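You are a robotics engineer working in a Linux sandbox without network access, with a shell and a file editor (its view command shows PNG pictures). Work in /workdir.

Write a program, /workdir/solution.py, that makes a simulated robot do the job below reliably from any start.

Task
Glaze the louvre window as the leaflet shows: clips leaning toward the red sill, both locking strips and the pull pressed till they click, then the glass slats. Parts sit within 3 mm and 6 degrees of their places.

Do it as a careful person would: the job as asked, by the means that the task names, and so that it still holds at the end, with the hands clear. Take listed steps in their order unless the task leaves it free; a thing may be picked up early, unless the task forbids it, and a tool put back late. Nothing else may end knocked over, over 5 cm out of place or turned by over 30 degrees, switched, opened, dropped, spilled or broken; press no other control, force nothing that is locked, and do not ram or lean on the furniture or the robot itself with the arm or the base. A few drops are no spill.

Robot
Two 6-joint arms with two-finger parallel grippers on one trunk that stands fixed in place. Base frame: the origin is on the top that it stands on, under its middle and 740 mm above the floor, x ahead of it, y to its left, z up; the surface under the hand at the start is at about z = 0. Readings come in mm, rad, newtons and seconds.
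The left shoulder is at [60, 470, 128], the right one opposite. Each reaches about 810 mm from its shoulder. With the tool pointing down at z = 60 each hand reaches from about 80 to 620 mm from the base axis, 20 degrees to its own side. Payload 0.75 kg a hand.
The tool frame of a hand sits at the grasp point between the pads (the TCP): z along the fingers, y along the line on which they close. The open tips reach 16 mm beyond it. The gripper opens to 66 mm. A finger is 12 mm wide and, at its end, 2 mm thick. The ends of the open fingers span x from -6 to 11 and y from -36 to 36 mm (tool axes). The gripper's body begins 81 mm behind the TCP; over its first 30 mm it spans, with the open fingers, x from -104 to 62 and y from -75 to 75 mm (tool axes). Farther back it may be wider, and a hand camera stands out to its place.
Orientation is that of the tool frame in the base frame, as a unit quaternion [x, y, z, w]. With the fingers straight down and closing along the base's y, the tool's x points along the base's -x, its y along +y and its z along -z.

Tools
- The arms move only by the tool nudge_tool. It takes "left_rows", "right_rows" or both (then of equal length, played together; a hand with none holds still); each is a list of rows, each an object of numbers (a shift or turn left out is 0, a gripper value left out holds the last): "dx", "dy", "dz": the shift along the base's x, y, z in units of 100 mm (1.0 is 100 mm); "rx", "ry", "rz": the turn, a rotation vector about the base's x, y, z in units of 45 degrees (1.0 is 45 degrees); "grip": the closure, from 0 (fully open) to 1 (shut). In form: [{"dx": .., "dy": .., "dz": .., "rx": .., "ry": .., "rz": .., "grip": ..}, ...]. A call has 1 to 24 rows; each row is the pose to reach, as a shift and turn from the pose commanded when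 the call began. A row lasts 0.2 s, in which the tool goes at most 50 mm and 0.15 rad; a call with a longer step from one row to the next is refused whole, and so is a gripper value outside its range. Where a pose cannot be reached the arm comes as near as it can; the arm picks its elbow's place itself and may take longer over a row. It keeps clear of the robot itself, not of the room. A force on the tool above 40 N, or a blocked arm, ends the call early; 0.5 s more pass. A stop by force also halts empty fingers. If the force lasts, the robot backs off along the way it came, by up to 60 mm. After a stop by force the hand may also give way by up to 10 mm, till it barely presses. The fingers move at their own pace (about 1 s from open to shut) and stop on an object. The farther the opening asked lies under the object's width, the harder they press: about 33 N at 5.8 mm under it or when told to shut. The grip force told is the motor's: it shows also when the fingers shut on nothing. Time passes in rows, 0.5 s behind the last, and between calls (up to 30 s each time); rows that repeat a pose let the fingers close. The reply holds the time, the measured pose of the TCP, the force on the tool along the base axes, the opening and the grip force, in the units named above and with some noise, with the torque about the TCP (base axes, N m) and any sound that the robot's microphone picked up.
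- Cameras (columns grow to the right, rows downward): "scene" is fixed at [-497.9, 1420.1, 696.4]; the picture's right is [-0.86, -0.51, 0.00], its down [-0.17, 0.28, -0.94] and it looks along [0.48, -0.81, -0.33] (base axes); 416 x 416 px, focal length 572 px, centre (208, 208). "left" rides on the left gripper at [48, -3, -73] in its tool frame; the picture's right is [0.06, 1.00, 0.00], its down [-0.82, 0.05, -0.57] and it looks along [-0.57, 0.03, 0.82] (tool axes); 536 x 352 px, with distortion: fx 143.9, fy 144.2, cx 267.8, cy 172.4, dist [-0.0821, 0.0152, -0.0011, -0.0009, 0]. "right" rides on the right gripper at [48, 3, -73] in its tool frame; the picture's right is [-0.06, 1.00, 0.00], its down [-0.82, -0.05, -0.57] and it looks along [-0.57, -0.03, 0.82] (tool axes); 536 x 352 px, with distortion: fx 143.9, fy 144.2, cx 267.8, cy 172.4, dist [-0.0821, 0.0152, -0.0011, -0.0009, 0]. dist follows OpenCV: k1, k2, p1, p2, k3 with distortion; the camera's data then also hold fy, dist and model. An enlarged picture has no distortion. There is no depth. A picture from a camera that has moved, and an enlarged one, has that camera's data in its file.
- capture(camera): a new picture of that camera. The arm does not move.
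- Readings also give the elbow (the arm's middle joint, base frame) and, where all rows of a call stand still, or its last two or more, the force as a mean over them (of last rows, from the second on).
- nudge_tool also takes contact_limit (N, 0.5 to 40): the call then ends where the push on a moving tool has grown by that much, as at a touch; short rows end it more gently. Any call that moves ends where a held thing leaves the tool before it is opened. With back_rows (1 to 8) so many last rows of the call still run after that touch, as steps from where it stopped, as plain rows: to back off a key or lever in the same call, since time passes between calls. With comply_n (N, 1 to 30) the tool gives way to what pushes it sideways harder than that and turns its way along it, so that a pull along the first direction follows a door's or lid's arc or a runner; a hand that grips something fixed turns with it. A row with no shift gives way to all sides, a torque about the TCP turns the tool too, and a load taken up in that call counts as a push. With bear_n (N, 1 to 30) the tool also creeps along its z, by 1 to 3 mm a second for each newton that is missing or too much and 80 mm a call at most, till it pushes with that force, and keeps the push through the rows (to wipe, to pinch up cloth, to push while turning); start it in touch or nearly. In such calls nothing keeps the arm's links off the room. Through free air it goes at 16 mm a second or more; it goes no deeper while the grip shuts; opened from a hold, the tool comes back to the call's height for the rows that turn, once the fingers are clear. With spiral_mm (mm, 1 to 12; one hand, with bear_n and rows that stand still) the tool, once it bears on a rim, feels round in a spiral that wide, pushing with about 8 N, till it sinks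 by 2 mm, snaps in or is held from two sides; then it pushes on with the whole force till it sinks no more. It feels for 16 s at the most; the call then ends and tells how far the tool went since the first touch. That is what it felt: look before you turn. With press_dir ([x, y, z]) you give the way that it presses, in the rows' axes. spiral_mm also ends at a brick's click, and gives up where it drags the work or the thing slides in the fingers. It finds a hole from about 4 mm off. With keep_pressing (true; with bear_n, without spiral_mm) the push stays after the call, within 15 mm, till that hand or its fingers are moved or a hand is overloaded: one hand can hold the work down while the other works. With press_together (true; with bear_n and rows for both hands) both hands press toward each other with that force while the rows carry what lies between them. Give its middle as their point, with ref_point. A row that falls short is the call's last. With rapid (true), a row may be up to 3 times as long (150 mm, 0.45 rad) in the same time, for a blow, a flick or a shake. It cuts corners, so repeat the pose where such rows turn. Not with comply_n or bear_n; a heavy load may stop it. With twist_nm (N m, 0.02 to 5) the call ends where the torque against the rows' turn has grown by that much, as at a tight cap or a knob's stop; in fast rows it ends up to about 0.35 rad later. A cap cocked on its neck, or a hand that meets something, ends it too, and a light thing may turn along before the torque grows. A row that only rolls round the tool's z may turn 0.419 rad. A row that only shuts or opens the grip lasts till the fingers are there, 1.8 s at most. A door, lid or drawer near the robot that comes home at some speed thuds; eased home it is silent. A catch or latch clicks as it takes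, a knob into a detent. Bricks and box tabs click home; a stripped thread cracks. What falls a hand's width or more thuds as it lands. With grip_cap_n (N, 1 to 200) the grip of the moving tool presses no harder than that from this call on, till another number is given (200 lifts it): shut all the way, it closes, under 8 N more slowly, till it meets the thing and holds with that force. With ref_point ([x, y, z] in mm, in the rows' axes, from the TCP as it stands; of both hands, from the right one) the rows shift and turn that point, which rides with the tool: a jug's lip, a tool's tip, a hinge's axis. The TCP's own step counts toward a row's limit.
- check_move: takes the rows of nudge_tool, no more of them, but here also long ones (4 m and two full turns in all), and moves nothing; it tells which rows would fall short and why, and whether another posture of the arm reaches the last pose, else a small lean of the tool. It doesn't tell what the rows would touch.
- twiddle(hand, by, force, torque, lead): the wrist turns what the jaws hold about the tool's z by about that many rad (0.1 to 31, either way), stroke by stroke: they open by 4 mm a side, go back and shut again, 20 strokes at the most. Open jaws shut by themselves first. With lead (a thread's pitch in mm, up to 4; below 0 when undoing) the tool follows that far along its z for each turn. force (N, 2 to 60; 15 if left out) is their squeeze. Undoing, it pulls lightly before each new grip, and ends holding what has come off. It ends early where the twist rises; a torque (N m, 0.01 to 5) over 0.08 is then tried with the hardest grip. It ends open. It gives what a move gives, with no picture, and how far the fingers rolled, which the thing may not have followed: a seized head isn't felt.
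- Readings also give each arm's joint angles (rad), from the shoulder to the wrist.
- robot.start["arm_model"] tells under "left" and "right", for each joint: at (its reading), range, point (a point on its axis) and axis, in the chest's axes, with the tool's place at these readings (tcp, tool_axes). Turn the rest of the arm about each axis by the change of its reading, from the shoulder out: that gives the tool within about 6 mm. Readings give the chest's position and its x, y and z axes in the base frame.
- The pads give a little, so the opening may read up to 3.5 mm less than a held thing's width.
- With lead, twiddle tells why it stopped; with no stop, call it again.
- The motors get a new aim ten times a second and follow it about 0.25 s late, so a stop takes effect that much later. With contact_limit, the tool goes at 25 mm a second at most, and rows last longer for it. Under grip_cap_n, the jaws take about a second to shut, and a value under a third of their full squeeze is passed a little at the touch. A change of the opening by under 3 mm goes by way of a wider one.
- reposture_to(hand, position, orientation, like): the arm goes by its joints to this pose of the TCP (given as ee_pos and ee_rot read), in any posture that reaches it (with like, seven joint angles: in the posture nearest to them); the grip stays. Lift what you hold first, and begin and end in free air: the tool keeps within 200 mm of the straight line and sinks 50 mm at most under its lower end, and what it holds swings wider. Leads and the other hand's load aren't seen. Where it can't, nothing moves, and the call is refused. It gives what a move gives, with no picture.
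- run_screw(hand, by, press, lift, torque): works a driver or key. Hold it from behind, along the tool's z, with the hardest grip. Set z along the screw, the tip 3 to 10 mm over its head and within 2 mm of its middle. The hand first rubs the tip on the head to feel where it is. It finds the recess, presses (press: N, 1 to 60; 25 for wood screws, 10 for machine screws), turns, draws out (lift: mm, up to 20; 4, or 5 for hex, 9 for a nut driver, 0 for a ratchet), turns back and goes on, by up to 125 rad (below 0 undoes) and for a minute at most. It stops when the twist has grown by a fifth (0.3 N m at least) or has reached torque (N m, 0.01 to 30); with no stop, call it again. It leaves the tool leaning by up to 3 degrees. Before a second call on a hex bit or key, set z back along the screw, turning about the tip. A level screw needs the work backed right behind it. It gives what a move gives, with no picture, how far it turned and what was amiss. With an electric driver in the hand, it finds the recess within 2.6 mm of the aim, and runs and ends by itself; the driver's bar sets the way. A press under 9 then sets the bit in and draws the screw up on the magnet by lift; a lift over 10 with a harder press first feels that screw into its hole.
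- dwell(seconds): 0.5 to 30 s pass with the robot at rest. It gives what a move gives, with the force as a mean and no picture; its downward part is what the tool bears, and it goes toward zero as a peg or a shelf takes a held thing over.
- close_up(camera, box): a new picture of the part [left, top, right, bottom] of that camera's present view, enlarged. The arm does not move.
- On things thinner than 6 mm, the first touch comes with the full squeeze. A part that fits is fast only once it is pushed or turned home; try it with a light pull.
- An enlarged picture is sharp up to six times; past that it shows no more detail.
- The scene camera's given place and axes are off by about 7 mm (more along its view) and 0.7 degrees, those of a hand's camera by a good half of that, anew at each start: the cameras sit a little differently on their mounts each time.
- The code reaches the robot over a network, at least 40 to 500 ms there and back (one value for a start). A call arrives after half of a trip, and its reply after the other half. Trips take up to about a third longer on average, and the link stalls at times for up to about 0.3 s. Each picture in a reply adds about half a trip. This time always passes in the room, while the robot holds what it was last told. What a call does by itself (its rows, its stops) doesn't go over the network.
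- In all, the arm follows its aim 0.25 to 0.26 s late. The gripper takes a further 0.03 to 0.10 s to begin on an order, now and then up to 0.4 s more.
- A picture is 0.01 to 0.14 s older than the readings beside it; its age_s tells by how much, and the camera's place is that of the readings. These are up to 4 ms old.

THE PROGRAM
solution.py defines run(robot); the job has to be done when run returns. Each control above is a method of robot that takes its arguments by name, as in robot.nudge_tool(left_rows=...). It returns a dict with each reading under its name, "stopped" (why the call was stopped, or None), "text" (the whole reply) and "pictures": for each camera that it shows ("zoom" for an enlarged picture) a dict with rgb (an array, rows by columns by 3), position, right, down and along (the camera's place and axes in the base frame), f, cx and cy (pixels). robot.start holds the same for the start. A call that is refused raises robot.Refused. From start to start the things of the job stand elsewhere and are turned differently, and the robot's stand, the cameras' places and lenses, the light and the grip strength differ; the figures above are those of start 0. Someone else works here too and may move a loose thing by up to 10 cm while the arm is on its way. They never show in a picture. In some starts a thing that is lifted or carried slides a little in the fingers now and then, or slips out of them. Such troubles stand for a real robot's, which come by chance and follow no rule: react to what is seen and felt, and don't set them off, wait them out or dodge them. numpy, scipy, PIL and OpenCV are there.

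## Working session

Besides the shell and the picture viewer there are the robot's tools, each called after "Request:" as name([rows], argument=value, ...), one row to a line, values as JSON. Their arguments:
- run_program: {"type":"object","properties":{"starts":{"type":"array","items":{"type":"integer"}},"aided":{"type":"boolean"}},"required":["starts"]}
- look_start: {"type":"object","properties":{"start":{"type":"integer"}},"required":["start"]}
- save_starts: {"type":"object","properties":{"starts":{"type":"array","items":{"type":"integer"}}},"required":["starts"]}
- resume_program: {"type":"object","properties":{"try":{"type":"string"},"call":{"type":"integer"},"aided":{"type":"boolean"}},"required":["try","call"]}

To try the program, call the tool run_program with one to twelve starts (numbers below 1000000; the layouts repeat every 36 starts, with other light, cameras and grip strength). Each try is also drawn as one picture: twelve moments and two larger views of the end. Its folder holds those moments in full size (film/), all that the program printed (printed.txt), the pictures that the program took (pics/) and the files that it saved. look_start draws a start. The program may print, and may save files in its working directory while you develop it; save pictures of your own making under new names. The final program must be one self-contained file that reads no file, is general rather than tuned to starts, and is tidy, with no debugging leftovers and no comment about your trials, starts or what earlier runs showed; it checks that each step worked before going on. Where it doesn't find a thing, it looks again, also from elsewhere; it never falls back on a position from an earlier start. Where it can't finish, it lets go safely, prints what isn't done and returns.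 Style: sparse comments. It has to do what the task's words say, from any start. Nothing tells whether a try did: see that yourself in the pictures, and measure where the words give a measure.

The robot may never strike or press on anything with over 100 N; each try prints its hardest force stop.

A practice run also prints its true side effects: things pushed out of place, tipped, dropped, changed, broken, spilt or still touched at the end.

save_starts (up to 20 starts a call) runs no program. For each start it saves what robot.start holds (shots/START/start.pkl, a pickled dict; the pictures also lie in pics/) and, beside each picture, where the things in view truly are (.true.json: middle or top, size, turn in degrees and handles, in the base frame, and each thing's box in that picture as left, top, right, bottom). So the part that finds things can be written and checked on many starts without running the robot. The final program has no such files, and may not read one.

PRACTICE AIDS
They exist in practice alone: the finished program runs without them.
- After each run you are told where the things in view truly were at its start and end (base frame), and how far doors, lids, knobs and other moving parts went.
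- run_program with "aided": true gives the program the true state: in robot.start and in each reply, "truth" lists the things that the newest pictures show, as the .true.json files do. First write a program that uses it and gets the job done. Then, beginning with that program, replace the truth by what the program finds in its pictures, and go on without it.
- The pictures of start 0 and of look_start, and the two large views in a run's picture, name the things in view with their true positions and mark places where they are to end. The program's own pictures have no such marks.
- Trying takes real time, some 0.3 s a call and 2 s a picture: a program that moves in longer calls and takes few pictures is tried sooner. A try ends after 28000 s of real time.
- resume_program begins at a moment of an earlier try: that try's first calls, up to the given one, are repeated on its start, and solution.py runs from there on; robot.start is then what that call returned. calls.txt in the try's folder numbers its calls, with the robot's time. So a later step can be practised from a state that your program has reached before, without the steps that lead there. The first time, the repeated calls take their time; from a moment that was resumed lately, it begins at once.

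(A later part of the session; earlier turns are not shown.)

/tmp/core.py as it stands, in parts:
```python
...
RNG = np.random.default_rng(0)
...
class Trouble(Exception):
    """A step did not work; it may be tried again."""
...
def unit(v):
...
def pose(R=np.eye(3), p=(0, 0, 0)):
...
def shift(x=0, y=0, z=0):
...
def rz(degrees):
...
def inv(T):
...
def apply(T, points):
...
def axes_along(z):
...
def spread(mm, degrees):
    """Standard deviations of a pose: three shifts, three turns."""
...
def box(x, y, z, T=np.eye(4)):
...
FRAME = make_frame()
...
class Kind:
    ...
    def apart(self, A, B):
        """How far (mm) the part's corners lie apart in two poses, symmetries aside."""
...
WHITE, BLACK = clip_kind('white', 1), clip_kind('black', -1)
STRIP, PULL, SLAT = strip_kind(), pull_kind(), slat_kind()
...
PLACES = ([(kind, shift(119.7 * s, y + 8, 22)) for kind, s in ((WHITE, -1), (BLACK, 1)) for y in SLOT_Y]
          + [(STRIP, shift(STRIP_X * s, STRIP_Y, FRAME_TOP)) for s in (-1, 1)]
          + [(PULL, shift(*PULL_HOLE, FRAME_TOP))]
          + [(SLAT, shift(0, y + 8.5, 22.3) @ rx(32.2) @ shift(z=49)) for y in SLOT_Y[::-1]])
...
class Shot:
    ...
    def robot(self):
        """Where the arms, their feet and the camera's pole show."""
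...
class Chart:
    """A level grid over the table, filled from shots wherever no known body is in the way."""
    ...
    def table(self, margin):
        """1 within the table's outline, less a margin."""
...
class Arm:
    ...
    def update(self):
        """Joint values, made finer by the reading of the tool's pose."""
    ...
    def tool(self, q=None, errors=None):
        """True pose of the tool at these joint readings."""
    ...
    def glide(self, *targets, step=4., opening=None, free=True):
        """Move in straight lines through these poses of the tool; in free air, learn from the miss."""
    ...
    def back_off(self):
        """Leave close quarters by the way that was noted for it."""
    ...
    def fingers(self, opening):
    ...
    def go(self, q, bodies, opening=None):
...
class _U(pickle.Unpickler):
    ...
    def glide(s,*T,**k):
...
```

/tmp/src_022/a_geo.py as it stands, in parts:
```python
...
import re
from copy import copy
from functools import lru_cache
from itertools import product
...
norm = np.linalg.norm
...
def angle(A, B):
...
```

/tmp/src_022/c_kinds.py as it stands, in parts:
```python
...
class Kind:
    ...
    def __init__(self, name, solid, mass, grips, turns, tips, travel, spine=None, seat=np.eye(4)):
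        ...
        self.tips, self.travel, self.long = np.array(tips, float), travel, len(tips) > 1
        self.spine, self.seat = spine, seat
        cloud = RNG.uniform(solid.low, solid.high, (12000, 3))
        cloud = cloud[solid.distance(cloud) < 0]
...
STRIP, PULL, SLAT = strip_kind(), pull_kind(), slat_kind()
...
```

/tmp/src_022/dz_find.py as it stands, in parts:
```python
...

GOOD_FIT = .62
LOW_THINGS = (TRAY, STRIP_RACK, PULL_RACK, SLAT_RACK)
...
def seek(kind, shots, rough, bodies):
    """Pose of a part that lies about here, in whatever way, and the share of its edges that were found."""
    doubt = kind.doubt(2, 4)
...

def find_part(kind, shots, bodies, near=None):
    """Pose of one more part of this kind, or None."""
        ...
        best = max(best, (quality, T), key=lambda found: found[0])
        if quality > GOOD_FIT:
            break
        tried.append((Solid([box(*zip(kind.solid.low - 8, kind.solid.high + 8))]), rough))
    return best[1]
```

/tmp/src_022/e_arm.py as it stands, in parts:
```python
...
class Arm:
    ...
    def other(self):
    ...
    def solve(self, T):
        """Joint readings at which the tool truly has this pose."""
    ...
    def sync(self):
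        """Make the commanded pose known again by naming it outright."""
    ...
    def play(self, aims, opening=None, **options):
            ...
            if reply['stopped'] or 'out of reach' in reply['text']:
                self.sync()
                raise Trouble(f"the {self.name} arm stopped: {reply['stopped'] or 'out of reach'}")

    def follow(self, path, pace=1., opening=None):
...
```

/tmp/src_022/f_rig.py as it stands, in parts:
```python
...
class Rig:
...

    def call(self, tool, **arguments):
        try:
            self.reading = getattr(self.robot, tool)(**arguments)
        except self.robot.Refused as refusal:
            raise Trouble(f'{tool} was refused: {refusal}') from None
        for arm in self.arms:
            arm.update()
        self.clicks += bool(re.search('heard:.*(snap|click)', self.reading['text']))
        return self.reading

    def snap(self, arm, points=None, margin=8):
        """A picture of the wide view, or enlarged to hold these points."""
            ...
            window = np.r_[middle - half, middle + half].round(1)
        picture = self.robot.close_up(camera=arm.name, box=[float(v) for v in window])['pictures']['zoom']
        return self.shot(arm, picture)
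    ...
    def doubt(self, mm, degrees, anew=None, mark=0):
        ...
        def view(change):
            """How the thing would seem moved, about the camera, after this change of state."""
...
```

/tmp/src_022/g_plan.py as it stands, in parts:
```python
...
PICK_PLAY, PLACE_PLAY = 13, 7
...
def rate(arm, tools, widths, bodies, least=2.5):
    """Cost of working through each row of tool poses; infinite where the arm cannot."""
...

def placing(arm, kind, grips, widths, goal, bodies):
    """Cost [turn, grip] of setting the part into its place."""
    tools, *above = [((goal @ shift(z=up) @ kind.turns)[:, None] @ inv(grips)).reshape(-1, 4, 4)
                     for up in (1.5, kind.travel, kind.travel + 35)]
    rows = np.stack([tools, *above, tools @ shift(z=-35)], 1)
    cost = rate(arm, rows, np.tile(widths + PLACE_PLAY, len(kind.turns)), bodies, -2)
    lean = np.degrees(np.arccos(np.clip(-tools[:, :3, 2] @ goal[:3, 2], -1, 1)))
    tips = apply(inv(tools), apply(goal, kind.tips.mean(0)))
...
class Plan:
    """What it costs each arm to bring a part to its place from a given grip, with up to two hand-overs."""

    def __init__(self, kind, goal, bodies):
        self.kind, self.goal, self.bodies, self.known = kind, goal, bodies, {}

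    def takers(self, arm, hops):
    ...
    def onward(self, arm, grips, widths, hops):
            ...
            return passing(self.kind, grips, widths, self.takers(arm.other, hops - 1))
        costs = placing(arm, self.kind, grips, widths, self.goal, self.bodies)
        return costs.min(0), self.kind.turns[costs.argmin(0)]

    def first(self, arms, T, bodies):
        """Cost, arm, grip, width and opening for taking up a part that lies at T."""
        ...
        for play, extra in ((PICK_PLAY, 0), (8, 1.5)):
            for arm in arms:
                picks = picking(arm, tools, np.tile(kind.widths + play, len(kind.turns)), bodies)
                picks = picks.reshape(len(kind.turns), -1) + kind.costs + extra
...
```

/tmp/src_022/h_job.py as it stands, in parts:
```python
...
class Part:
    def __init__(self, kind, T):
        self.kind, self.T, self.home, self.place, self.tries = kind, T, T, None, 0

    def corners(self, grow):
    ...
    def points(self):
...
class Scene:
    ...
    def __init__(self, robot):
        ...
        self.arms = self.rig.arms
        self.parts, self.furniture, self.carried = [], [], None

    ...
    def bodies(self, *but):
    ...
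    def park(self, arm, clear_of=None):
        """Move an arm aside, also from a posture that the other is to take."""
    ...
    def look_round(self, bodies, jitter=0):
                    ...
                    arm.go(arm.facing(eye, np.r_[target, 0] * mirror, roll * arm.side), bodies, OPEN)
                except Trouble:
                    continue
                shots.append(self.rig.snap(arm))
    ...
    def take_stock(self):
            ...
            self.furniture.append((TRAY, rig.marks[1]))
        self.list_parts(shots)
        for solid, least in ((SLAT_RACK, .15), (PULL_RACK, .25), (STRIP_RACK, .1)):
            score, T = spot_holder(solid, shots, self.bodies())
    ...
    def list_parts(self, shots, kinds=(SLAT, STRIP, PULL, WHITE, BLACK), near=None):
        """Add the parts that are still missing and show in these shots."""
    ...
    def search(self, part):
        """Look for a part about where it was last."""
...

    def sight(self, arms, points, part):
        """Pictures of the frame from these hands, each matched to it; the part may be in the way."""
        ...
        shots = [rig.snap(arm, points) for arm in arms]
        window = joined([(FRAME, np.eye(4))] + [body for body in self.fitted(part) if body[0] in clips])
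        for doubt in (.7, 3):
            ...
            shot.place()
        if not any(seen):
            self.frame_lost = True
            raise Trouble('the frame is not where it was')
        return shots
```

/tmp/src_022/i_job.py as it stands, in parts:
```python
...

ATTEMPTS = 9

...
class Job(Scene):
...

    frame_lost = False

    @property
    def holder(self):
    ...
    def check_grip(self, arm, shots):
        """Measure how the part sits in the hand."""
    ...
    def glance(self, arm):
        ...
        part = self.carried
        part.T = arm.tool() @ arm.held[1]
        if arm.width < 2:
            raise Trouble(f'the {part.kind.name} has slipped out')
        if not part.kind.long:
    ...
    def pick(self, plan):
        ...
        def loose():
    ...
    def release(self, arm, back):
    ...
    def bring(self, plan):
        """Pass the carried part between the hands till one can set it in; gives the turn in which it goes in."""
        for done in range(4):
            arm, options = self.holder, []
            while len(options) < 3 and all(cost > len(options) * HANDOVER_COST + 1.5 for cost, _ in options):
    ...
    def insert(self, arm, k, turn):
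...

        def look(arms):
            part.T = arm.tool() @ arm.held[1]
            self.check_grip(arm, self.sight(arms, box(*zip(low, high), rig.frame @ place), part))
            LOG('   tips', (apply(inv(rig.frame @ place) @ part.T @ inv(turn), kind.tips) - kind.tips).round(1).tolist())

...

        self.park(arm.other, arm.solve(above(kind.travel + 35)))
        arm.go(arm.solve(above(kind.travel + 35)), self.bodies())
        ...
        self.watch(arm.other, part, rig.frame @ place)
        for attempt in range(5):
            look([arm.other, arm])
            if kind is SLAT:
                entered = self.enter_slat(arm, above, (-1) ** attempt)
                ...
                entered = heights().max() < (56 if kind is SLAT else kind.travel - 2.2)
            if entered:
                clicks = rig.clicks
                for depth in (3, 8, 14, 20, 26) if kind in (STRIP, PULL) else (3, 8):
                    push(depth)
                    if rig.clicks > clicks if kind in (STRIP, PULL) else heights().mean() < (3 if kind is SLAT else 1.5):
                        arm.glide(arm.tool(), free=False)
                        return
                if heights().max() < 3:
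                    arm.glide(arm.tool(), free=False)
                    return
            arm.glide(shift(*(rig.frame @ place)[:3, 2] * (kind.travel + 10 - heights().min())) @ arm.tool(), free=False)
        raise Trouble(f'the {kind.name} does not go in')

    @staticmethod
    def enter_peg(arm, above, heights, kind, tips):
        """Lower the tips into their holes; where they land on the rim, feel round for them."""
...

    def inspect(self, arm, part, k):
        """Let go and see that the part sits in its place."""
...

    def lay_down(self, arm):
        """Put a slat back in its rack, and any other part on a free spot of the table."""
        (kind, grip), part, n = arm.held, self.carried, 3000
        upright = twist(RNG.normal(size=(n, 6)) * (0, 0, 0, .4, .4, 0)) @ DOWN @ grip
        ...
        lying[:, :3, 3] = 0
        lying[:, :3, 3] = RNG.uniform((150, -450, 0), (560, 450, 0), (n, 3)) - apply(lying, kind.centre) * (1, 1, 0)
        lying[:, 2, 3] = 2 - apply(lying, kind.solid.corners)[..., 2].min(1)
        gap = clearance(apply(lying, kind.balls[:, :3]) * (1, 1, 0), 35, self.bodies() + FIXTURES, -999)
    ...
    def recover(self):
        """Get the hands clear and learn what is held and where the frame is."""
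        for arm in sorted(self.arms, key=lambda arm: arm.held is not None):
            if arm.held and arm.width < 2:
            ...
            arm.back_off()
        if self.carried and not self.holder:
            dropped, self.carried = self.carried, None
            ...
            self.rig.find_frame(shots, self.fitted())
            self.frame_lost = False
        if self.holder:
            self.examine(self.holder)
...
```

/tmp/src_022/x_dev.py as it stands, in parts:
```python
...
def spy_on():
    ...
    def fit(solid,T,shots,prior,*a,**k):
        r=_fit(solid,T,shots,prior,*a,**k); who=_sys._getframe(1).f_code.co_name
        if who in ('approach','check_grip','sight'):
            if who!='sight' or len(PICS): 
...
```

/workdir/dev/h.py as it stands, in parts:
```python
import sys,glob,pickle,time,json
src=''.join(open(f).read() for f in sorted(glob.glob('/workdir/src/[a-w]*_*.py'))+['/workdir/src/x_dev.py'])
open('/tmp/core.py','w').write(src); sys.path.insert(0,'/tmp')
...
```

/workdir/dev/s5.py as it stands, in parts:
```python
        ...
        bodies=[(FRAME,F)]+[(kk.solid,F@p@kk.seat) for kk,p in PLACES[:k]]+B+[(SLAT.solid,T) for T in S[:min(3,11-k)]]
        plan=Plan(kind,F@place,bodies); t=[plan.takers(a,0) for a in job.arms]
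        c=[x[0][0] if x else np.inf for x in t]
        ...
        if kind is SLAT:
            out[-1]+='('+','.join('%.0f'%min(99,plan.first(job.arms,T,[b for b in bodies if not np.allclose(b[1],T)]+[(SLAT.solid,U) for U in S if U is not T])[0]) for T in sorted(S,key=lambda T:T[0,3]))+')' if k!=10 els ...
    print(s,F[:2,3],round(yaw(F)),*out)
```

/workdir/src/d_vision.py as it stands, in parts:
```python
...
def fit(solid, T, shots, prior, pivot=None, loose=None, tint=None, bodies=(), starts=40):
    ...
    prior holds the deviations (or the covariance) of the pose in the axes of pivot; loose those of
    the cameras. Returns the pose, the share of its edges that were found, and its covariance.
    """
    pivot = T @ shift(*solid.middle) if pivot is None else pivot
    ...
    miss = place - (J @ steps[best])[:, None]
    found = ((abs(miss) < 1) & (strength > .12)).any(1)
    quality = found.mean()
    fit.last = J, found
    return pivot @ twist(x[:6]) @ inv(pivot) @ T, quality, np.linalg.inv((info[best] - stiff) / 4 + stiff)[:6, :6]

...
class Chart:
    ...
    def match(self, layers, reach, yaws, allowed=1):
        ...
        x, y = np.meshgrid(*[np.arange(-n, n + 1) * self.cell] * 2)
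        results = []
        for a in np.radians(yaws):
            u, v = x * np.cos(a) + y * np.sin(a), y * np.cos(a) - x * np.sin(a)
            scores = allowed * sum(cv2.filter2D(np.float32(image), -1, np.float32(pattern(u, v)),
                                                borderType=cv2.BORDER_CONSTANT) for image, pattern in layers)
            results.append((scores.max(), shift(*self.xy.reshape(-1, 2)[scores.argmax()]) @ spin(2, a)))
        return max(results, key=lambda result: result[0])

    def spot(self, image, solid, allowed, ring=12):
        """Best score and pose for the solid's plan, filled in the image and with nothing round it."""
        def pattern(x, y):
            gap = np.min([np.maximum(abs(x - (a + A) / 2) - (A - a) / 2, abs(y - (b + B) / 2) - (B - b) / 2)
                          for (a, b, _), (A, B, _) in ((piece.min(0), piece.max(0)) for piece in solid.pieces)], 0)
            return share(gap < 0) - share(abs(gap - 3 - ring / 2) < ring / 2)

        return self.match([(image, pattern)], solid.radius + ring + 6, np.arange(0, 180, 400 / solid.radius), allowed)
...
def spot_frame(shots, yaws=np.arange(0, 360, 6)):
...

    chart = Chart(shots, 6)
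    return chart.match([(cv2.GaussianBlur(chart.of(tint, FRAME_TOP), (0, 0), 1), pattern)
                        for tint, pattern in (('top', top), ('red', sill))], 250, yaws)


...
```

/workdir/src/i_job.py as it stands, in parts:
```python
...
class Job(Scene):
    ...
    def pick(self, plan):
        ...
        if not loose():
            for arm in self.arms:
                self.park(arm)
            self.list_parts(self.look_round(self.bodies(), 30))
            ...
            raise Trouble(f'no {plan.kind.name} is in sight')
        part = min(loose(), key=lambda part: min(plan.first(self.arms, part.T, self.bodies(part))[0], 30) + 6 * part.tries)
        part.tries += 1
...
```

View /workdir/v/a.png

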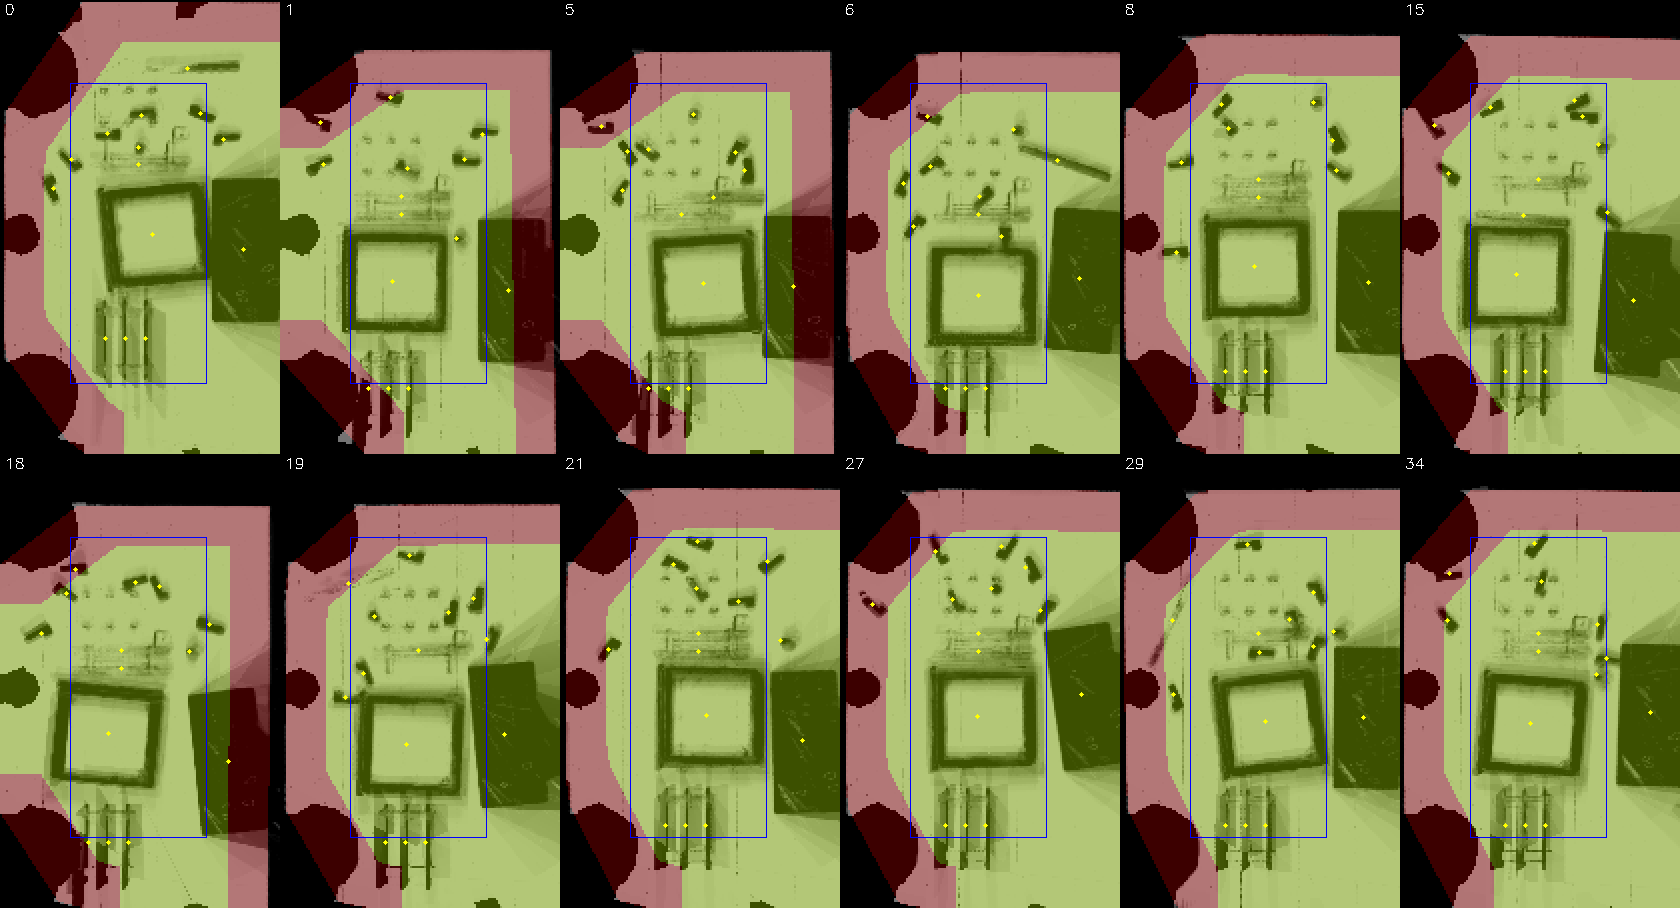

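```bash
cd /workdir/dev; python3 - <<'E'
from ed import *
sub('d_vision.py',"""    found = ((abs(miss) < 1) & (strength > .12)).any(1)
    quality = found.mean()
    fit.last = J, found
""","""    found, ways = ((abs(miss) < 1) & (strength > .12)).any(1), unit(J[:, :3])
    shares = np.linalg.eigvals(np.linalg.solve(*(ways.T * weight @ ways + 2 * np.eye(3) for weight in (1, found))))
    quality = min(found.mean(), shares.real.min() + .2)
""")
sub('d_vision.py',"""    the cameras. Returns the pose, the share of its edges that were found, and its covariance.
""","""    the cameras. Returns the pose, its quality and its covariance. The quality is the share of the edges
    that were found, and less if those that fix some one direction were not.
""")
sub('dz_find.py','''"""Pose of a part that lies about here, in whatever way, and the share of its edges that were found."""''','''"""Pose of a part that lies about here, in whatever way, and the quality of the fit."""''')
between('dz_find.py',"    results = []\n    for guess, bonus in guesses:","def find_part",'''    results = []
    for slide in (0, 18, -18, 36, -36, 54, -54) if kind.long else (0,):
        for guess, bonus in guesses:
            guess = guess @ shift(*slide * unit(kind.tips[-1] - kind.tips[0]))
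            T, quality, _ = fit(kind.solid, guess, shots, doubt, loose=spread(1.2, .25), bodies=bodies)
            sunk = max(0, -apply(T, kind.solid.corners)[:, 2].min() - 3)
            results.append((quality + bonus / 2 - .02 * sunk, T, quality))
        _, T, quality = max(results, key=lambda result: result[0])
        if not .25 < quality < GOOD_FIT + .08:
            break
        guesses = [(T, 0)] if slide == 0 else guesses
    return T, quality


''')
sub('e_arm.py',"""                self.sync()
                raise Trouble""","""                self.sync()
                self.other.sync()
                raise Trouble""")
sub('g_plan.py','''def placing(arm, kind, grips, widths, goal, bodies):
    """Cost [turn, grip] of setting the part into its place."""
    tools, *above = [((goal @ shift(z=up) @ kind.turns)[:, None] @ inv(grips)).reshape(-1, 4, 4)
                     for up in (1.5, kind.travel, kind.travel + 35)]
    rows = np.stack([tools, *above, tools @ shift(z=-35)], 1)
    cost = rate(arm, rows, np.tile(widths + PLACE_PLAY, len(kind.turns)), bodies, -2)
''','''def placing(arm, kind, grips, widths, goal, bodies, least):
    """Cost [turn, grip] of setting the part into its place."""
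    tools, *above = [((goal @ shift(z=up) @ kind.turns)[:, None] @ inv(grips)).reshape(-1, 4, 4)
                     for up in (1.5, kind.travel, kind.travel + 35, kind.aloft)]
    rows = np.stack([tools, *above, tools @ shift(z=-35)], 1)
    cost = rate(arm, rows, np.tile(widths + PLACE_PLAY, len(kind.turns)), bodies, least)
''')
sub('g_plan.py','''    def __init__(self, kind, goal, bodies):
        self.kind, self.goal, self.bodies, self.known = kind, goal, bodies, {}
''','''    def __init__(self, arms, kind, goal, bodies):
        self.arms, self.kind, self.goal, self.bodies = arms, kind, goal, bodies
        for self.least in (-2, -6, -12):
            self.known = {}
            if sum(len(self.takers(arm, 0)) for arm in arms) > 3:
                break
''')
sub('g_plan.py',"self.goal, self.bodies)\n","self.goal, self.bodies, self.least)\n")
sub('g_plan.py',"def first(self, arms, T, bodies):","def first(self, T, bodies):")
sub('g_plan.py',"            for arm in arms:\n                picks","            for arm in self.arms:\n                picks")
sub('i_job.py',"plan.first(self.arms, ","plan.first(",2)
sub('i_job.py',"Plan(kind, ","Plan(self.arms, kind, ",2)
sub('c_kinds.py',"        self.spine, self.seat = spine, seat\n","        self.spine, self.seat, self.aloft = spine, seat, max(travel + 40, 80)\n")
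E
cat s5.py; cat r3.py | head -40
```

```text
from h import *
job,_=undump('/workdir/runs/022_start72/k0.pkl')
for a in job.arms: a.errors*=0
def layout(s):
    t=things(s); g=lambda n:[x for x in t if x['name']==n]
    P=lambda x,z=None: shift(*x['centre'][:2],x['centre'][2] if z is None else z)@rz(x['yaw'])
    F=P(g('louvre window frame')[0],0); B=[]
    for x in g('leaflet'): B.append((LEAFLET,P(x,0)@shift(y=-96.5)))
    S=[P(x) for x in g('glass slat')]
    B.append((SLAT_RACK,shift(*np.mean([x[:2,3] for x in S],0))@rz(90)))
    return F,B,S
if __name__=='__main__':
  print([len(k.grips) for k in (WHITE,STRIP,PULL,SLAT)])
  for s in map(int,sys.argv[1:]) if sys.argv[1:] else range(36):
    F,B,S=layout(s); out=[]
    for k,(kind,place) in enumerate(PLACES):
        bodies=[(FRAME,F)]+[(kk.solid,F@p@kk.seat) for kk,p in PLACES[:k]]+B+[(SLAT.solid,T) for T in S[:min(3,11-k)]]
        plan=Plan(kind,F@place,bodies); t=[plan.takers(a,0) for a in job.arms]
        c=[x[0][0] if x else np.inf for x in t]
        out.append('%s%.1f'%('LR'[np.argmin(c)],min(c)))
        if kind is SLAT:
            out[-1]+='('+','.join('%.0f'%min(99,plan.first(job.arms,T,[b for b in bodies if not np.allclose(b[1],T)]+[(SLAT.solid,U) for U in S if U is not T])[0]) for T in sorted(S,key=lambda T:T[0,3]))+')' if k!=10 else ''
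    print(s,F[:2,3],round(yaw(F)),*out)
from h import *
import core
core.LOG=print
for s,k in ((36,2),(38,5),(39,5),(40,5),(43,2)):
    job,_=undump(f'/workdir/runs/021_start{s}/k{k}.pkl')
    P=pics(f'021_start{s}'); kind,place=PLACES[k]
    for i in [i for i,p in enumerate(P) if p[0].startswith('seek')][-3::2]:
        T=P[i][2][0][1]
        part=[p for p in job.parts if p.kind is kind and p.place is None][0]
        t=time.process_time()
        try: snatching(job.arms,kind,T,job.bodies(part))
        except Trouble as e: print(e)
        print(s,'%.1fs'%(time.process_time()-t))
```

```bash
cd /workdir/dev; python3 - <<'E'
from ed import *
# table spots
sub('h_job.py',"""        self.list_parts(shots)
        for solid, least""","""        chart = Chart(shots, 6)
        self.spots = chart.xy[chart.table(130) > 0]
        self.list_parts(shots)
        for solid, least""")
sub('h_job.py',"self.parts, self.furniture, self.carried = [], [], None","self.parts, self.furniture, self.spots, self.carried = [], [], [], None\n        self.frame_lost = False")
sub('i_job.py','''    frame_lost = False

''','')
sub('i_job.py',"""        lying[:, :3, 3] = RNG.uniform((150, -450, 0), (560, 450, 0), (n, 3)) - apply(lying, kind.centre) * (1, 1, 0)
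""","""        lying[:, :2, 3] = RNG.choice(self.spots, n) - apply(lying, kind.centre)[:, :2]
""")
sub('i_job.py',"(kind, grip), part, n = arm.held, self.carried, 3000","(kind, grip), part, n = arm.held, self.carried, 4000")
# sight
sub('h_job.py',"""        if not any(seen):
            self.frame_lost = True""","""        if not seen[0]:
            self.frame_lost = True""")
# approach threshold in hand-overs
sub('i_job.py',"""            if quality > GOOD_FIT:
                part.T = T
                return
        raise Trouble(f'the {kind.name} is not where it was')""","""            if quality > (FAIR_FIT if part is self.carried else GOOD_FIT):
                part.T = T
                return
        raise Trouble(f'the {kind.name} is not where it was')""")
sub('dz_find.py',"GOOD_FIT = .62","GOOD_FIT, FAIR_FIT = .62, .5")
sub('i_job.py',"""        if arm.width < 2:
            raise Trouble(f'the {part.kind.name} has slipped out')""","""        if arm.width < min(part.kind.widths) / 2:
            raise Trouble(f'the {part.kind.name} has slipped out')""")
between('i_job.py',"        self.park(arm.other, arm.solve(above(kind.travel + 35)))","        for attempt in range(5):","""        self.park(arm.other, arm.solve(above(kind.aloft)))
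        arm.go(arm.solve(above(kind.aloft)), self.bodies())
        part.T, clicks = arm.tool() @ arm.held[1], rig.clicks
        if rig.reading['time_s'] > self.frame_found + 60:
            self.sight([arm], None, part)
        arm.way_out = above(kind.aloft)
        arm.glide(above(kind.travel + 30), above(kind.travel + 10), step=9)
        self.watch(arm.other, part, rig.frame @ place)
""")
between('i_job.py',"            if entered:\n                clicks = rig.clicks","    @staticmethod\n    def enter_peg","""            if entered:
                for depth in (3, 8, 14, 20, 26) if kind.clicks else (3, 8):
                    if rig.clicks > clicks if kind.clicks else heights().mean() < (3 if kind is SLAT else 1.5):
                        break
                    push(depth)
                if rig.clicks > clicks if kind.clicks else heights().max() < 4:
                    arm.glide(arm.tool(), free=False)
                    return
            arm.glide(shift(*(rig.frame @ place)[:3, 2] * (kind.travel + 10 - heights().min())) @ arm.tool(), free=False)
        self.frame_lost = True
        raise Trouble(f'the {kind.name} does not go in')

""")
sub('c_kinds.py',"self.spine, self.seat, self.aloft = spine, seat, max(travel + 40, 80)","self.spine, self.seat, self.aloft, self.clicks = spine, seat, max(travel + 40, 80), name in ('strip', 'pull')")
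sub('h_job.py',"        self.frame_lost = False\n","        self.frame_lost, self.frame_found = False, -np.inf\n")
sub('i_job.py',"            self.frame_lost = False\n","            self.frame_lost, self.frame_found = False, self.rig.reading['time_s']\n")
E
grep -n "heights().max() < 4" ../src/i_job.py; grep -h "heights" ../runs/022_start{72,49,41,51}/log.txt | awk '{$1=""; print}' | tr '\n' ';' | cut -c1-3000
```

```text
227:                if rig.clicks > clicks if kind.clicks else heights().max() < 4:
 [17.44]; [1.2]; [17.03]; [0.32]; [16.25]; [0.34]; [17.36]; [-0.11]; [17.48]; [0.27]; [14.57]; [-1.03]; [6.28 7.81]; [ 1.47 -1.44]; [ 0.4 -1.13]; [6.91 7.48]; [-0.46 -0.19]; [5.16]; [0.34]; [-0.06 0.22]; [0.71 0.39]; [-0.47 0.04]; [24.24]; [17.11]; [0.13]; [21.42]; [0.03]; [20.86]; [-0.23]; [16.71]; [1.73]; [-0.03]; [17.85]; [-0.16]; [20.71]; [-0.68]; [2.29 2.47]; [-0.15 -0.08]; [4.43 4.95]; [-0.14 0.13]; [2.38]; [0.66]; [ 0.26 -1.34]; [-0.33 1.24]; [0.33 0.9 ]; [21.59]; [0.47]; [17.91]; [-1.]; [15.77]; [-0.12]; [15.82]; [4.49]; [2.68]; [17.33]; [-0.24]; [21.4]; [-1.22]; [1.88 1.85]; [ 0.56 -0.88]; [8.4 7.51]; [5.37 4.94]; [8.08 7.13]; [ 1.31 -0.55]; [4.46]; [0.29]; [2.58 0.09]; [ 2.12 -0.15]; [15.12 -0.41]; [11.21 -8.92]; [16.41]; [-0.38]; [24.43]; [24.54]; [21.69]; [21.71]; [16.38]; [-0.42]; [17.41]; [-0.13]; [15.91]; [0.05]; [17.07]; [-0.99]; [17.64]; [-1.25];
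```

```bash
cd /workdir/dev; python3 - <<'E'
from ed import *
sub('a_geo.py',"from copy import copy\n","from contextlib import suppress\nfrom copy import copy\n")
sub('f_rig.py',"""    def call(self, tool, **arguments):
        try:
            self.reading = getattr(self.robot, tool)(**arguments)
        except self.robot.Refused as refusal:
            raise Trouble(f'{tool} was refused: {refusal}') from None
        for arm in self.arms:
            arm.update()
        self.clicks += bool(re.search('heard:.*(snap|click)', self.reading['text']))
        return self.reading
""","""    def ask(self, tool, **arguments):
        try:
            reply = getattr(self.robot, tool)(**arguments)
        except self.robot.Refused as refusal:
            raise Trouble(f'{tool} was refused: {refusal}') from None
        self.clicks += bool(re.search('heard:.*(snap|click)', reply['text']))
        return reply

    def call(self, tool, **arguments):
        self.reading = self.ask(tool, **arguments)
        for arm in self.arms:
            arm.update()
        return self.reading
""")
sub('f_rig.py',"self.robot.close_up(camera=arm.name,","self.ask('close_up', camera=arm.name,")
between('h_job.py',"    def sight(self, arms, points, part):","        window = joined",'''    def sight(self, shots, part):
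        """Match these pictures to the frame; the part may be in the way."""
        rig, clips = self.rig, (WHITE.solid, BLACK.solid)
''')
sub('h_job.py',"""            raise Trouble('the frame is not where it was')
        return shots
""","""            raise Trouble('the frame is not where it was')
""")
sub('h_job.py',"self.frame_lost, self.frame_found = False, -np.inf","self.frame_lost = self.frame_fresh = False")
sub('i_job.py',"self.frame_lost, self.frame_found = False, self.rig.reading['time_s']","self.frame_lost, self.frame_fresh = False, True")
sub('i_job.py',"""        if rig.reading['time_s'] > self.frame_found + 60:
            self.sight([arm], None, part)
        arm.way_out = above(kind.aloft)
""","""        if not self.frame_fresh:
            self.sight([rig.snap(arm)], part)
        arm.way_out, self.frame_fresh = above(kind.aloft), False
""")
sub('i_job.py',"""        def look(arms):
            part.T = arm.tool() @ arm.held[1]
            self.check_grip(arm, self.sight(arms, box(*zip(low, high), rig.frame @ place), part))
""","""        def look():
            part.T = arm.tool() @ arm.held[1]
            shots = [rig.snap(each, box(*zip(low, high), rig.frame @ place)) for each in (arm.other, arm)]
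            self.sight(shots, part)
            self.check_grip(arm, shots)
""")
sub('i_job.py',"""                part.T = arm.tool() @ arm.held[1]
                look([arm.other, arm])
""","""                look()
""")
sub('i_job.py',"            look([arm.other, arm])\n","            look()\n")
sub('i_job.py',"""                if rig.clicks > clicks if kind.clicks else heights().max() < 4:
                    arm.glide(arm.tool(), free=False)
                    return
""","""                part.locked = kind.clicks and rig.clicks > clicks
                if part.locked or heights().max() < 4:
                    arm.glide(arm.tool(), free=False)
                    part.T, part.place, self.carried = arm.tool() @ arm.held[1], k, None
                    return self.release(arm, 35)
""")
sub('h_job.py',"self.kind, self.T, self.home, self.place, self.tries = kind, T, T, None, 0","self.kind, self.T, self.home, self.place, self.tries, self.locked = kind, T, T, None, 0, False")
between('i_job.py',"    def inspect(self","    def lay_down",'''    def inspect(self, part, arms=()):
        """See that the part sits in its place, first from where these arms are; else it counts as loose."""
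        kind, place = PLACES[part.place]
        for _ in range(3):
            shots = [self.rig.snap(arm, part.corners(30)) for arm in arms] or [
                self.view(arm, part.points(), 130 + kind.solid.radius, lambda toward: 3 * abs(toward[:, 2] - .75),
                          part, part.corners(30)) for arm in self.arms]
            self.sight(shots, part)
            goal = min(self.rig.frame @ place @ kind.seat @ kind.turns, key=lambda T: angle(T, part.T))
            T, quality, _ = fit(kind.solid, goal, shots, kind.doubt(2, 2), loose=spread(.15, .05), bodies=self.bodies(part))
            off, arms = norm(apply(T, kind.solid.middle) - apply(goal, kind.solid.middle)), ()
            LOG('END', part.place, '%.2f off %.1f apart %.1f turned %.1f' % (quality, off, kind.apart(T, goal), angle(T, goal)), D6(goal, T), part.locked, 'pic', len(PICS)); [keep('end %.2f' % quality, shot, [(kind.solid, T)]) for shot in shots]
            if quality > FAIR_FIT and off < 3 and kind.apart(T, goal) < 6:
                return
        if not part.locked:
            part.T, part.place, part.tries = T, None, -9
            raise Trouble(f'the {kind.name} does not sit in its place')

''')
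between('i_job.py',"        for arm in sorted(self.arms, key=lambda arm: arm.held is not None):","        if self.carried and not","""        self.rig.call('dwell', seconds=1)
        for arm in sorted(self.arms, key=lambda arm: arm.held is not None):
            if arm.held and arm.width < 2:
                self.carried.T, arm.held = arm.tool() @ arm.held[1], None
                with suppress(Trouble):
                    arm.fingers(8)
            arm.back_off()
""")
between('i_job.py',"                plan = Plan(self.arms, kind, self.rig.frame @ place, self.bodies())\n                if not","            except Trouble:\n                if attempt == ATTEMPTS","""                for part in self.parts:
                    if part.place == k:
                        return self.inspect(part)
                if not self.carried:
                    self.pick(Plan(self.arms, kind, self.rig.frame @ place, self.bodies()))
                turn = self.bring(Plan(self.arms, kind, self.rig.frame @ place, self.bodies()))
                arm, part = self.holder, self.carried
                self.insert(arm, k, turn)
                return self.inspect(part, (arm.other, arm))
""")
sub('i_job.py',"ATTEMPTS = 9","ATTEMPTS = 12")
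sub('x_dev.py',"if who in ('approach','check_grip','sight'):","if who in ('approach','check_grip','sight'):")
E
sed -i 's/plan=Plan(kind,/plan=Plan(job.arms,kind,/; s/plan.first(job.arms,/plan.first(/; s/min(c)))$/min(c))+("*" if plan.least<-2 else ""))/' s5.py; OMP_NUM_THREADS=1 python3 s5.py $(seq 0 17) > /tmp/o1.txt & OMP_NUM_THREADS=1 python3 s5.py $(seq 18 35) > /tmp/o2.txt; wait; cat /tmp/o1.txt /tmp/o2.txt
```

```text
[488, 379, 26, 50]
0 [398.   3.] -96 L0.2 L0.2 L0.2 R0.2 R0.2 R0.2 L1.6 R1.6 R0.0 L0.0(0,0,0) L0.0 L0.0(0,0,0)
1 [278. 143.] -89 L0.2 L0.2 L0.2 L0.2 L0.2 L0.2 L1.6 R1.6 L0.0 L0.0(0,0,0) L0.0 L0.2(1,0,0)
2 [319.  74.] 179 L0.2 L0.2 L0.4 L0.2 L0.2 L0.2 L2.1 L1.6 L0.0 L0.0(0,0,0) L0.0 L0.0(0,0,0)
3 [397. 112.] -95 L0.2 L0.2 L0.2 L0.2 L0.4 L0.9 L1.6 R2.1 L0.0 L0.0(0,0,0) L0.0 L0.0(0,0,0)
4 [385. 167.] -180 L0.2 L0.2 L0.4 L0.2 L0.2 L0.2 L2.0 L1.6 L0.0 L0.0(0,0,0) L0.0 L0.0(0,0,0)
5 [370. 151.] 87 L0.4 L0.2 L0.2 L0.2 L0.2 L0.2 L1.6 L1.6 L0.0 L0.4(1,0,0) L1.3 L4.2(4,4,4)
6 [356. 185.] 180 L0.2 L0.2 L0.2 L0.2 L0.2 L0.2 L1.6 L1.6 L0.0 L0.0(0,0,0) L0.0 L0.0(0,0,0)
7 [385.   2.] -95 L0.2 L0.2 L0.2 R0.2 R0.2 R0.2 L1.6 R1.6 L0.0 R0.0(0,0,0) L0.0 R0.0(0,0,0)
8 [343.  99.] -91 L0.2 L0.2 L0.2 L0.2 R0.2 R0.4 L1.6 R1.6 L0.0 L0.0(0,0,0) L0.0 L0.0(0,0,0)
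9 [262.  99.] -178 L0.2 L0.2 L0.2 L0.2 L0.2 L0.2 L1.6 L1.6 L0.0 L0.0(0,0,0) L0.0 L0.0(0,0,0)
10 [371. -25.] 179 L0.5 R1.0 R0.4 L0.2 L0.2 R0.2 R4.8* R1.7 L0.0 L0.0(0,0,0) L0.0 L0.0(0,0,0)
11 [396. -88.] -89 L0.2 L0.2 L0.8 R0.2 R0.2 R0.2 L1.9 R1.6 R0.0 R0.0(1,1,1) R0.0 R0.0(0,0,0)
12 [347.  85.] 0 L0.2 L0.2 L0.2 L0.8 L0.3 L0.2 L1.7 L1.6 R0.0 R0.2(1,1,1) R0.0 R0.0(4,4,4)
13 [353. 104.] -87 L0.2 L0.2 L0.2 L0.2 R0.2 R0.5 L1.6 R1.9 L0.0 L0.0(0,0,0) L0.0 L0.0(0,0,0)
14 [400.  73.] -176 L0.2 L0.4 L1.5 L0.2 L0.2 L0.2 L2.3 L1.6 L0.0 L0.0(0,0,0) L0.0 L0.0(0,0,0)
15 [289. 124.] -90 L0.2 L0.2 L0.2 L0.2 L0.2 L0.2 L4.0 R1.6 L0.0 L0.0(0,0,0) L0.0 L0.4(0,0,0)
16 [381.  87.] -87 L0.2 L0.2 L0.2 R0.2 R0.2 R0.6 L1.6 R1.9 L0.0 L0.0(0,0,0) L0.0 L0.0(0,0,0)
17 [341. 106.] -87 L0.2 L0.2 L0.2 L0.2 R0.2 R0.4 L1.6 R1.7 L0.0 L0.0(0,0,0) L0.0 L0.0(0,0,0)
[488, 379, 26, 50]
18 [264. 139.] 5 L0.2 L0.2 L0.2 L0.2 L0.2 L0.2 L2.0 L1.6 L0.0 L0.4(1,0,0) R0.0 R0.0(4,4,4)
19 [320. 172.] -88 L0.2 L0.2 L0.2 L0.2 L0.2 L0.2 L2.3 L1.6 L0.0 L0.0(0,0,0) L0.0 L0.0(0,0,0)
20 [399.  91.] -89 L0.2 L0.2 L0.2 R0.2 R0.2 R0.8 L1.6 R1.9 L0.0 L0.0(0,0,0) L0.0 L0.0(0,0,0)
21 [379.  85.] -89 L0.2 L0.2 L0.2 L0.2 R0.2 R0.4 L1.6 R1.8 L0.0 L0.0(0,0,0) L0.0 L0.0(0,0,0)
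22 [375. 125.] -178 L0.2 L0.2 L0.4 L0.2 L0.2 L0.2 L2.1 L1.6 L0.0 L0.0(0,0,0) L0.0 L0.0(0,0,0)
23 [264. 140.] -175 L0.2 L0.2 L0.2 L0.2 L0.2 L0.2 L1.6 L1.6 L0.0 L0.0(0,0,0) L0.0 L0.0(0,0,0)
24 [334. 149.] -86 L0.2 L0.2 L0.2 L0.2 L0.2 L0.2 L1.6 L1.8 L0.0 L0.0(0,0,0) L0.0 L0.0(0,0,0)
25 [292. 146.] -87 L0.2 L0.2 L0.2 L0.2 L0.2 L0.2 L1.6 L1.6 L0.0 L0.0(0,0,0) L0.0 L0.0(0,0,0)
26 [374. 106.] 170 L0.2 L0.4 L1.1 L0.2 L0.2 L0.2 L2.3 L1.6 L0.0 L0.0(0,0,0) L0.0 L0.0(0,0,0)
27 [353.  87.] -92 L0.2 L0.2 L0.2 L0.2 R0.2 R0.4 L1.6 R1.6 L0.0 L0.0(0,0,0) L0.0 L0.0(0,0,0)
28 [346. 102.] 1 R0.2 L0.2 L0.2 L0.7 L0.2 L0.2 L1.7 L1.6 R0.0 R0.7(1,1,1) R0.0 R0.0(4,4,4)
29 [375. 101.] -96 L0.2 L0.2 L0.2 L0.2 R0.2 R0.5 L1.6 R1.7 L0.0 L0.0(0,0,0) L0.0 L0.0(0,0,0)
30 [301. 114.] -85 L0.2 L0.2 L0.2 L0.2 L0.2 L0.3 L1.6 R1.6 L0.0 L0.0(0,0,0) L0.0 L0.0(0,0,0)
31 [361.  96.] -90 L0.2 L0.2 L0.2 L0.2 R0.2 R0.4 L1.6 R1.7 L0.0 L0.0(0,0,0) L0.0 L0.0(0,0,0)
32 [357. 153.] -95 L0.2 L0.2 L0.2 L0.2 L0.2 L0.2 L1.6 L1.9 L0.0 L0.0(0,0,0) L0.0 L0.0(0,0,0)
33 [402.  12.] -90 L0.2 L0.2 L0.2 R0.2 R0.2 R0.2 L1.6 R1.6 L0.0 L0.0(0,0,0) L0.0 L0.0(0,0,0)
34 [331. 108.] -86 L0.2 L0.2 L0.2 L0.2 L0.2 R0.4 L1.6 R1.6 L0.0 L0.0(0,0,0) L0.0 L0.0(0,0,0)
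35 [389.   4.] -83 L0.2 L0.2 L0.2 R0.2 R0.2 R0.2 L1.6 R1.6 L0.0 L0.0(0,0,0) L0.0 L0.0(0,0,0)
```

```bash
cd /workdir/dev; python3 - <<'E'
from ed import *
sub('i_job.py','''gives the turn in which it goes in."""
''','''gives the turn in which it goes in."""
        plan.least -= 3
''')
E
cat > s7.py <<'E'
from s5 import *
def stable(kind):
    h=ConvexHull(kind.solid.corners); out=[]
    for eq in np.unique(h.equations.round(3),axis=0):
        n=unit(eq[:3]); pts=h.points[abs(h.points@n+eq[3])<.15]
        A=axes_along(-n)[:3,:3]; p=pts@A[:,:2]; c=kind.centre@A[:,:2]
        try: hh=ConvexHull(p)
        except Exception: continue
        m=-(hh.equations[:,:2]@c+hh.equations[:,2]).max()
        if m>.2:
            T=pose(A.T); T[2,3]=-apply(T,h.points)[:,2].min(); T[:2,3]=-apply(T,kind.centre)[:2]
            if all(abs(T[2,:3]-o[2,:3]).max()>.05 for o,_ in out) and not (kind is PULL and any(abs(T[2,2]-o[2,2])<.05 for o,_ in out)): out.append((T,m))
    return out
rng=np.random.default_rng(1)
for s in map(int,sys.argv[1:]):
  F,B,S=layout(s)
  for k in (0,2,3,5,6,7,8):
    kind,place=PLACES[k]
    bodies=[(FRAME,F)]+[(kk.solid,F@p@kk.seat) for kk,p in PLACES[:k]]+B+[(SLAT.solid,T) for T in S]
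    plan=Plan(job.arms,kind,F@place,bodies); row=[]
    for T,m in stable(kind):
        c=[plan.first(shift(400,-330)@rz(a)@T,bodies)[0] for a in rng.uniform(0,360,3)]
        row.append('[z%.0f m%.1f: %s]'%(apply(T,kind.centre)[2],m,' '.join('%.0f'%x for x in c)))
    print(s,k,*row)
E
OMP_NUM_THREADS=1 python3 s7.py 9 11 > /tmp/o1.txt & OMP_NUM_THREADS=1 python3 s7.py 12 15 > /tmp/o2.txt; wait; cat /tmp/o1.txt /tmp/o2.txt
```

```text
9 0 [z15 m3.4: 5 5 5] [z15 m2.7: 5 5 5] [z45 m3.1: 5 5 5] [z28 m2.1: 7 6 7] [z8 m4.8: 6 6 6] [z28 m3.0: 7 7 7] [z10 m5.3: 6 5 5] [z12 m6.1: 6 6 6]
9 2 [z15 m3.4: 5 4 5] [z15 m2.7: 5 5 5] [z45 m3.1: 5 5 5] [z28 m2.1: 1 4 1] [z8 m4.8: 6 6 6] [z28 m3.0: 3 1 1] [z10 m5.3: 4 4 4] [z12 m6.1: 6 6 6]
9 3 [z12 m6.1: 6 6 6] [z10 m5.1: 4 4 4] [z28 m3.0: 1 2 1] [z9 m4.7: 6 6 6] [z45 m3.0: 5 5 5] [z28 m2.1: 6 6 6] [z15 m2.6: 5 5 5] [z15 m3.3: 5 5 5]
9 5 [z12 m6.1: 6 6 6] [z10 m5.1: 4 4 4] [z28 m3.0: 0 0 0] [z9 m4.7: 6 6 6] [z45 m3.0: 5 5 5] [z28 m2.1: 0 0 0] [z15 m2.6: 5 5 5] [z15 m3.3: 5 5 5]
9 6 [z10 m5.7: 7 7 7] [z11 m3.1: inf inf inf] [z139 m5.7: 6 7 6] [z14 m1.9: 7 8 7] [z6 m10.1: 7 7 7] [z136 m5.7: 7 6 6] [z11 m3.2: inf inf inf] [z10 m5.7: 7 7 7]
9 7 [z10 m5.7: 7 7 7] [z11 m3.1: inf inf inf] [z139 m5.7: 6 6 6] [z14 m1.9: 2 2 2] [z6 m10.1: 7 7 7] [z136 m5.7: 6 6 6] [z11 m3.2: inf inf inf] [z10 m5.7: 7 7 7]
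9 8 [z13 m1.2: 3 2 2] [z13 m1.1: 2 2 2] [z15 m1.0: 4 4 4] [z23 m2.3: 2 2 2] [z12 m8.8: 5 5 5]
11 0 [z15 m3.4: 5 5 5] [z15 m2.7: 5 5 5] [z45 m3.1: 5 5 5] [z28 m2.1: 0 0 0] [z8 m4.8: 6 6 6] [z28 m3.0: 0 0 0] [z10 m5.3: 7 7 7] [z12 m6.1: 6 6 6]
11 2 [z15 m3.4: 4 6 4] [z15 m2.7: 6 6 6] [z45 m3.1: 6 5 5] [z28 m2.1: 2 2 2] [z8 m4.8: 7 7 7] [z28 m3.0: 2 2 2] [z10 m5.3: 7 7 7] [z12 m6.1: 7 7 7]
11 3 [z12 m6.1: 5 6 5] [z10 m5.1: 4 4 4] [z28 m3.0: 0 0 0] [z9 m4.7: 9 9 9] [z45 m3.0: 8 7 7] [z28 m2.1: 0 0 0] [z15 m2.6: 8 8 8] [z15 m3.3: 6 9 9]
11 5 [z12 m6.1: 6 6 11] [z10 m5.1: 5 5 5] [z28 m3.0: 0 0 0] [z9 m4.7: 10 10 10] [z45 m3.0: 10 10 10] [z28 m2.1: 0 0 0] [z15 m2.6: 5 5 10] [z15 m3.3: 10 5 10]
11 6 [z10 m5.7: 8 8 8] [z11 m3.1: inf inf inf] [z139 m5.7: 6 3 6] [z14 m1.9: 3 3 3] [z6 m10.1: 7 7 7] [z136 m5.7: 3 6 3] [z11 m3.2: inf inf inf] [z10 m5.7: 8 8 8]
11 7 [z10 m5.7: 11 11 11] [z11 m3.1: inf inf inf] [z139 m5.7: 3 3 10] [z14 m1.9: 2 2 2] [z6 m10.1: 11 11 11] [z136 m5.7: 10 3 3] [z11 m3.2: inf inf inf] [z10 m5.7: 11 11 11]
11 8 [z13 m1.2: 2 2 3] [z13 m1.1: 1 1 3] [z15 m1.0: 4 4 4] [z23 m2.3: 0 0 0] [z12 m8.8: 5 5 5]
12 0 [z15 m3.4: 5 5 4] [z15 m2.7: 5 5 5] [z45 m3.1: 5 5 5] [z28 m2.1: 0 0 0] [z8 m4.8: 6 6 6] [z28 m3.0: 0 0 0] [z10 m5.3: 8 8 8] [z12 m6.1: 6 6 6]
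12 2 [z15 m3.4: 5 5 5] [z15 m2.7: 5 5 5] [z45 m3.1: 5 5 5] [z28 m2.1: 1 1 1] [z8 m4.8: 6 6 6] [z28 m3.0: 1 1 1] [z10 m5.3: 7 7 7] [z12 m6.1: 6 6 6]
12 3 [z12 m6.1: 7 7 7] [z10 m5.1: 11 11 11] [z28 m3.0: 1 1 1] [z9 m4.7: 8 8 8] [z45 m3.0: 6 6 6] [z28 m2.1: 1 1 1] [z15 m2.6: 6 5 5] [z15 m3.3: 4 5 4]
12 5 [z12 m6.1: 6 6 6] [z10 m5.1: 7 7 8] [z28 m3.0: 7 7 7] [z9 m4.7: 6 6 6] [z45 m3.0: 5 5 5] [z28 m2.1: 7 6 6] [z15 m2.6: 5 5 5] [z15 m3.3: 5 5 5]
12 6 [z10 m5.7: 7 7 7] [z11 m3.1: inf inf inf] [z139 m5.7: 4 3 3] [z14 m1.9: 2 2 2] [z6 m10.1: 7 7 7] [z136 m5.7: 6 3 3] [z11 m3.2: inf inf inf] [z10 m5.7: 7 7 7]
12 7 [z10 m5.7: 7 7 7] [z11 m3.1: inf inf inf] [z139 m5.7: 6 6 6] [z14 m1.9: 10 10 12] [z6 m10.1: 7 7 7] [z136 m5.7: 6 6 6] [z11 m3.2: inf inf inf] [z10 m5.7: 7 7 7]
12 8 [z13 m1.2: 2 2 2] [z13 m1.1: 1 1 1] [z15 m1.0: 4 4 4] [z23 m2.3: 0 0 0] [z12 m8.8: 5 5 5]
15 0 [z15 m3.4: 5 5 5] [z15 m2.7: 5 5 5] [z45 m3.1: 5 5 5] [z28 m2.1: 3 3 6] [z8 m4.8: 6 6 6] [z28 m3.0: 3 3 3] [z10 m5.3: 7 7 7] [z12 m6.1: 6 6 6]
15 2 [z15 m3.4: 5 5 5] [z15 m2.7: 5 5 5] [z45 m3.1: 5 5 5] [z28 m2.1: 6 6 7] [z8 m4.8: 6 6 6] [z28 m3.0: 7 7 7] [z10 m5.3: 7 7 7] [z12 m6.1: 6 6 6]
15 3 [z12 m6.1: 6 6 6] [z10 m5.1: 4 4 4] [z28 m3.0: 0 0 0] [z9 m4.7: 6 6 6] [z45 m3.0: 5 5 5] [z28 m2.1: 0 0 0] [z15 m2.6: 5 5 5] [z15 m3.3: 5 5 5]
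15 5 [z12 m6.1: 6 6 6] [z10 m5.1: 7 7 7] [z28 m3.0: 0 0 0] [z9 m4.7: 6 6 6] [z45 m3.0: 5 5 5] [z28 m2.1: 0 0 0] [z15 m2.6: 5 5 5] [z15 m3.3: 5 5 5]
15 6 [z10 m5.7: 10 10 10] [z11 m3.1: inf inf inf] [z139 m5.7: 8 8 8] [z14 m1.9: 9 9 9] [z6 m10.1: 9 9 9] [z136 m5.7: 9 8 8] [z11 m3.2: inf inf inf] [z10 m5.7: 10 10 10]
15 7 [z10 m5.7: 7 7 7] [z11 m3.1: inf inf inf] [z139 m5.7: 3 3 6] [z14 m1.9: 2 2 2] [z6 m10.1: 7 7 7] [z136 m5.7: 6 3 3] [z11 m3.2: inf inf inf] [z10 m5.7: 7 7 7]
15 8 [z13 m1.2: 2 2 3] [z13 m1.1: 1 1 1] [z15 m1.0: 4 4 4] [z23 m2.3: 0 0 0] [z12 m8.8: 5 5 5]
```

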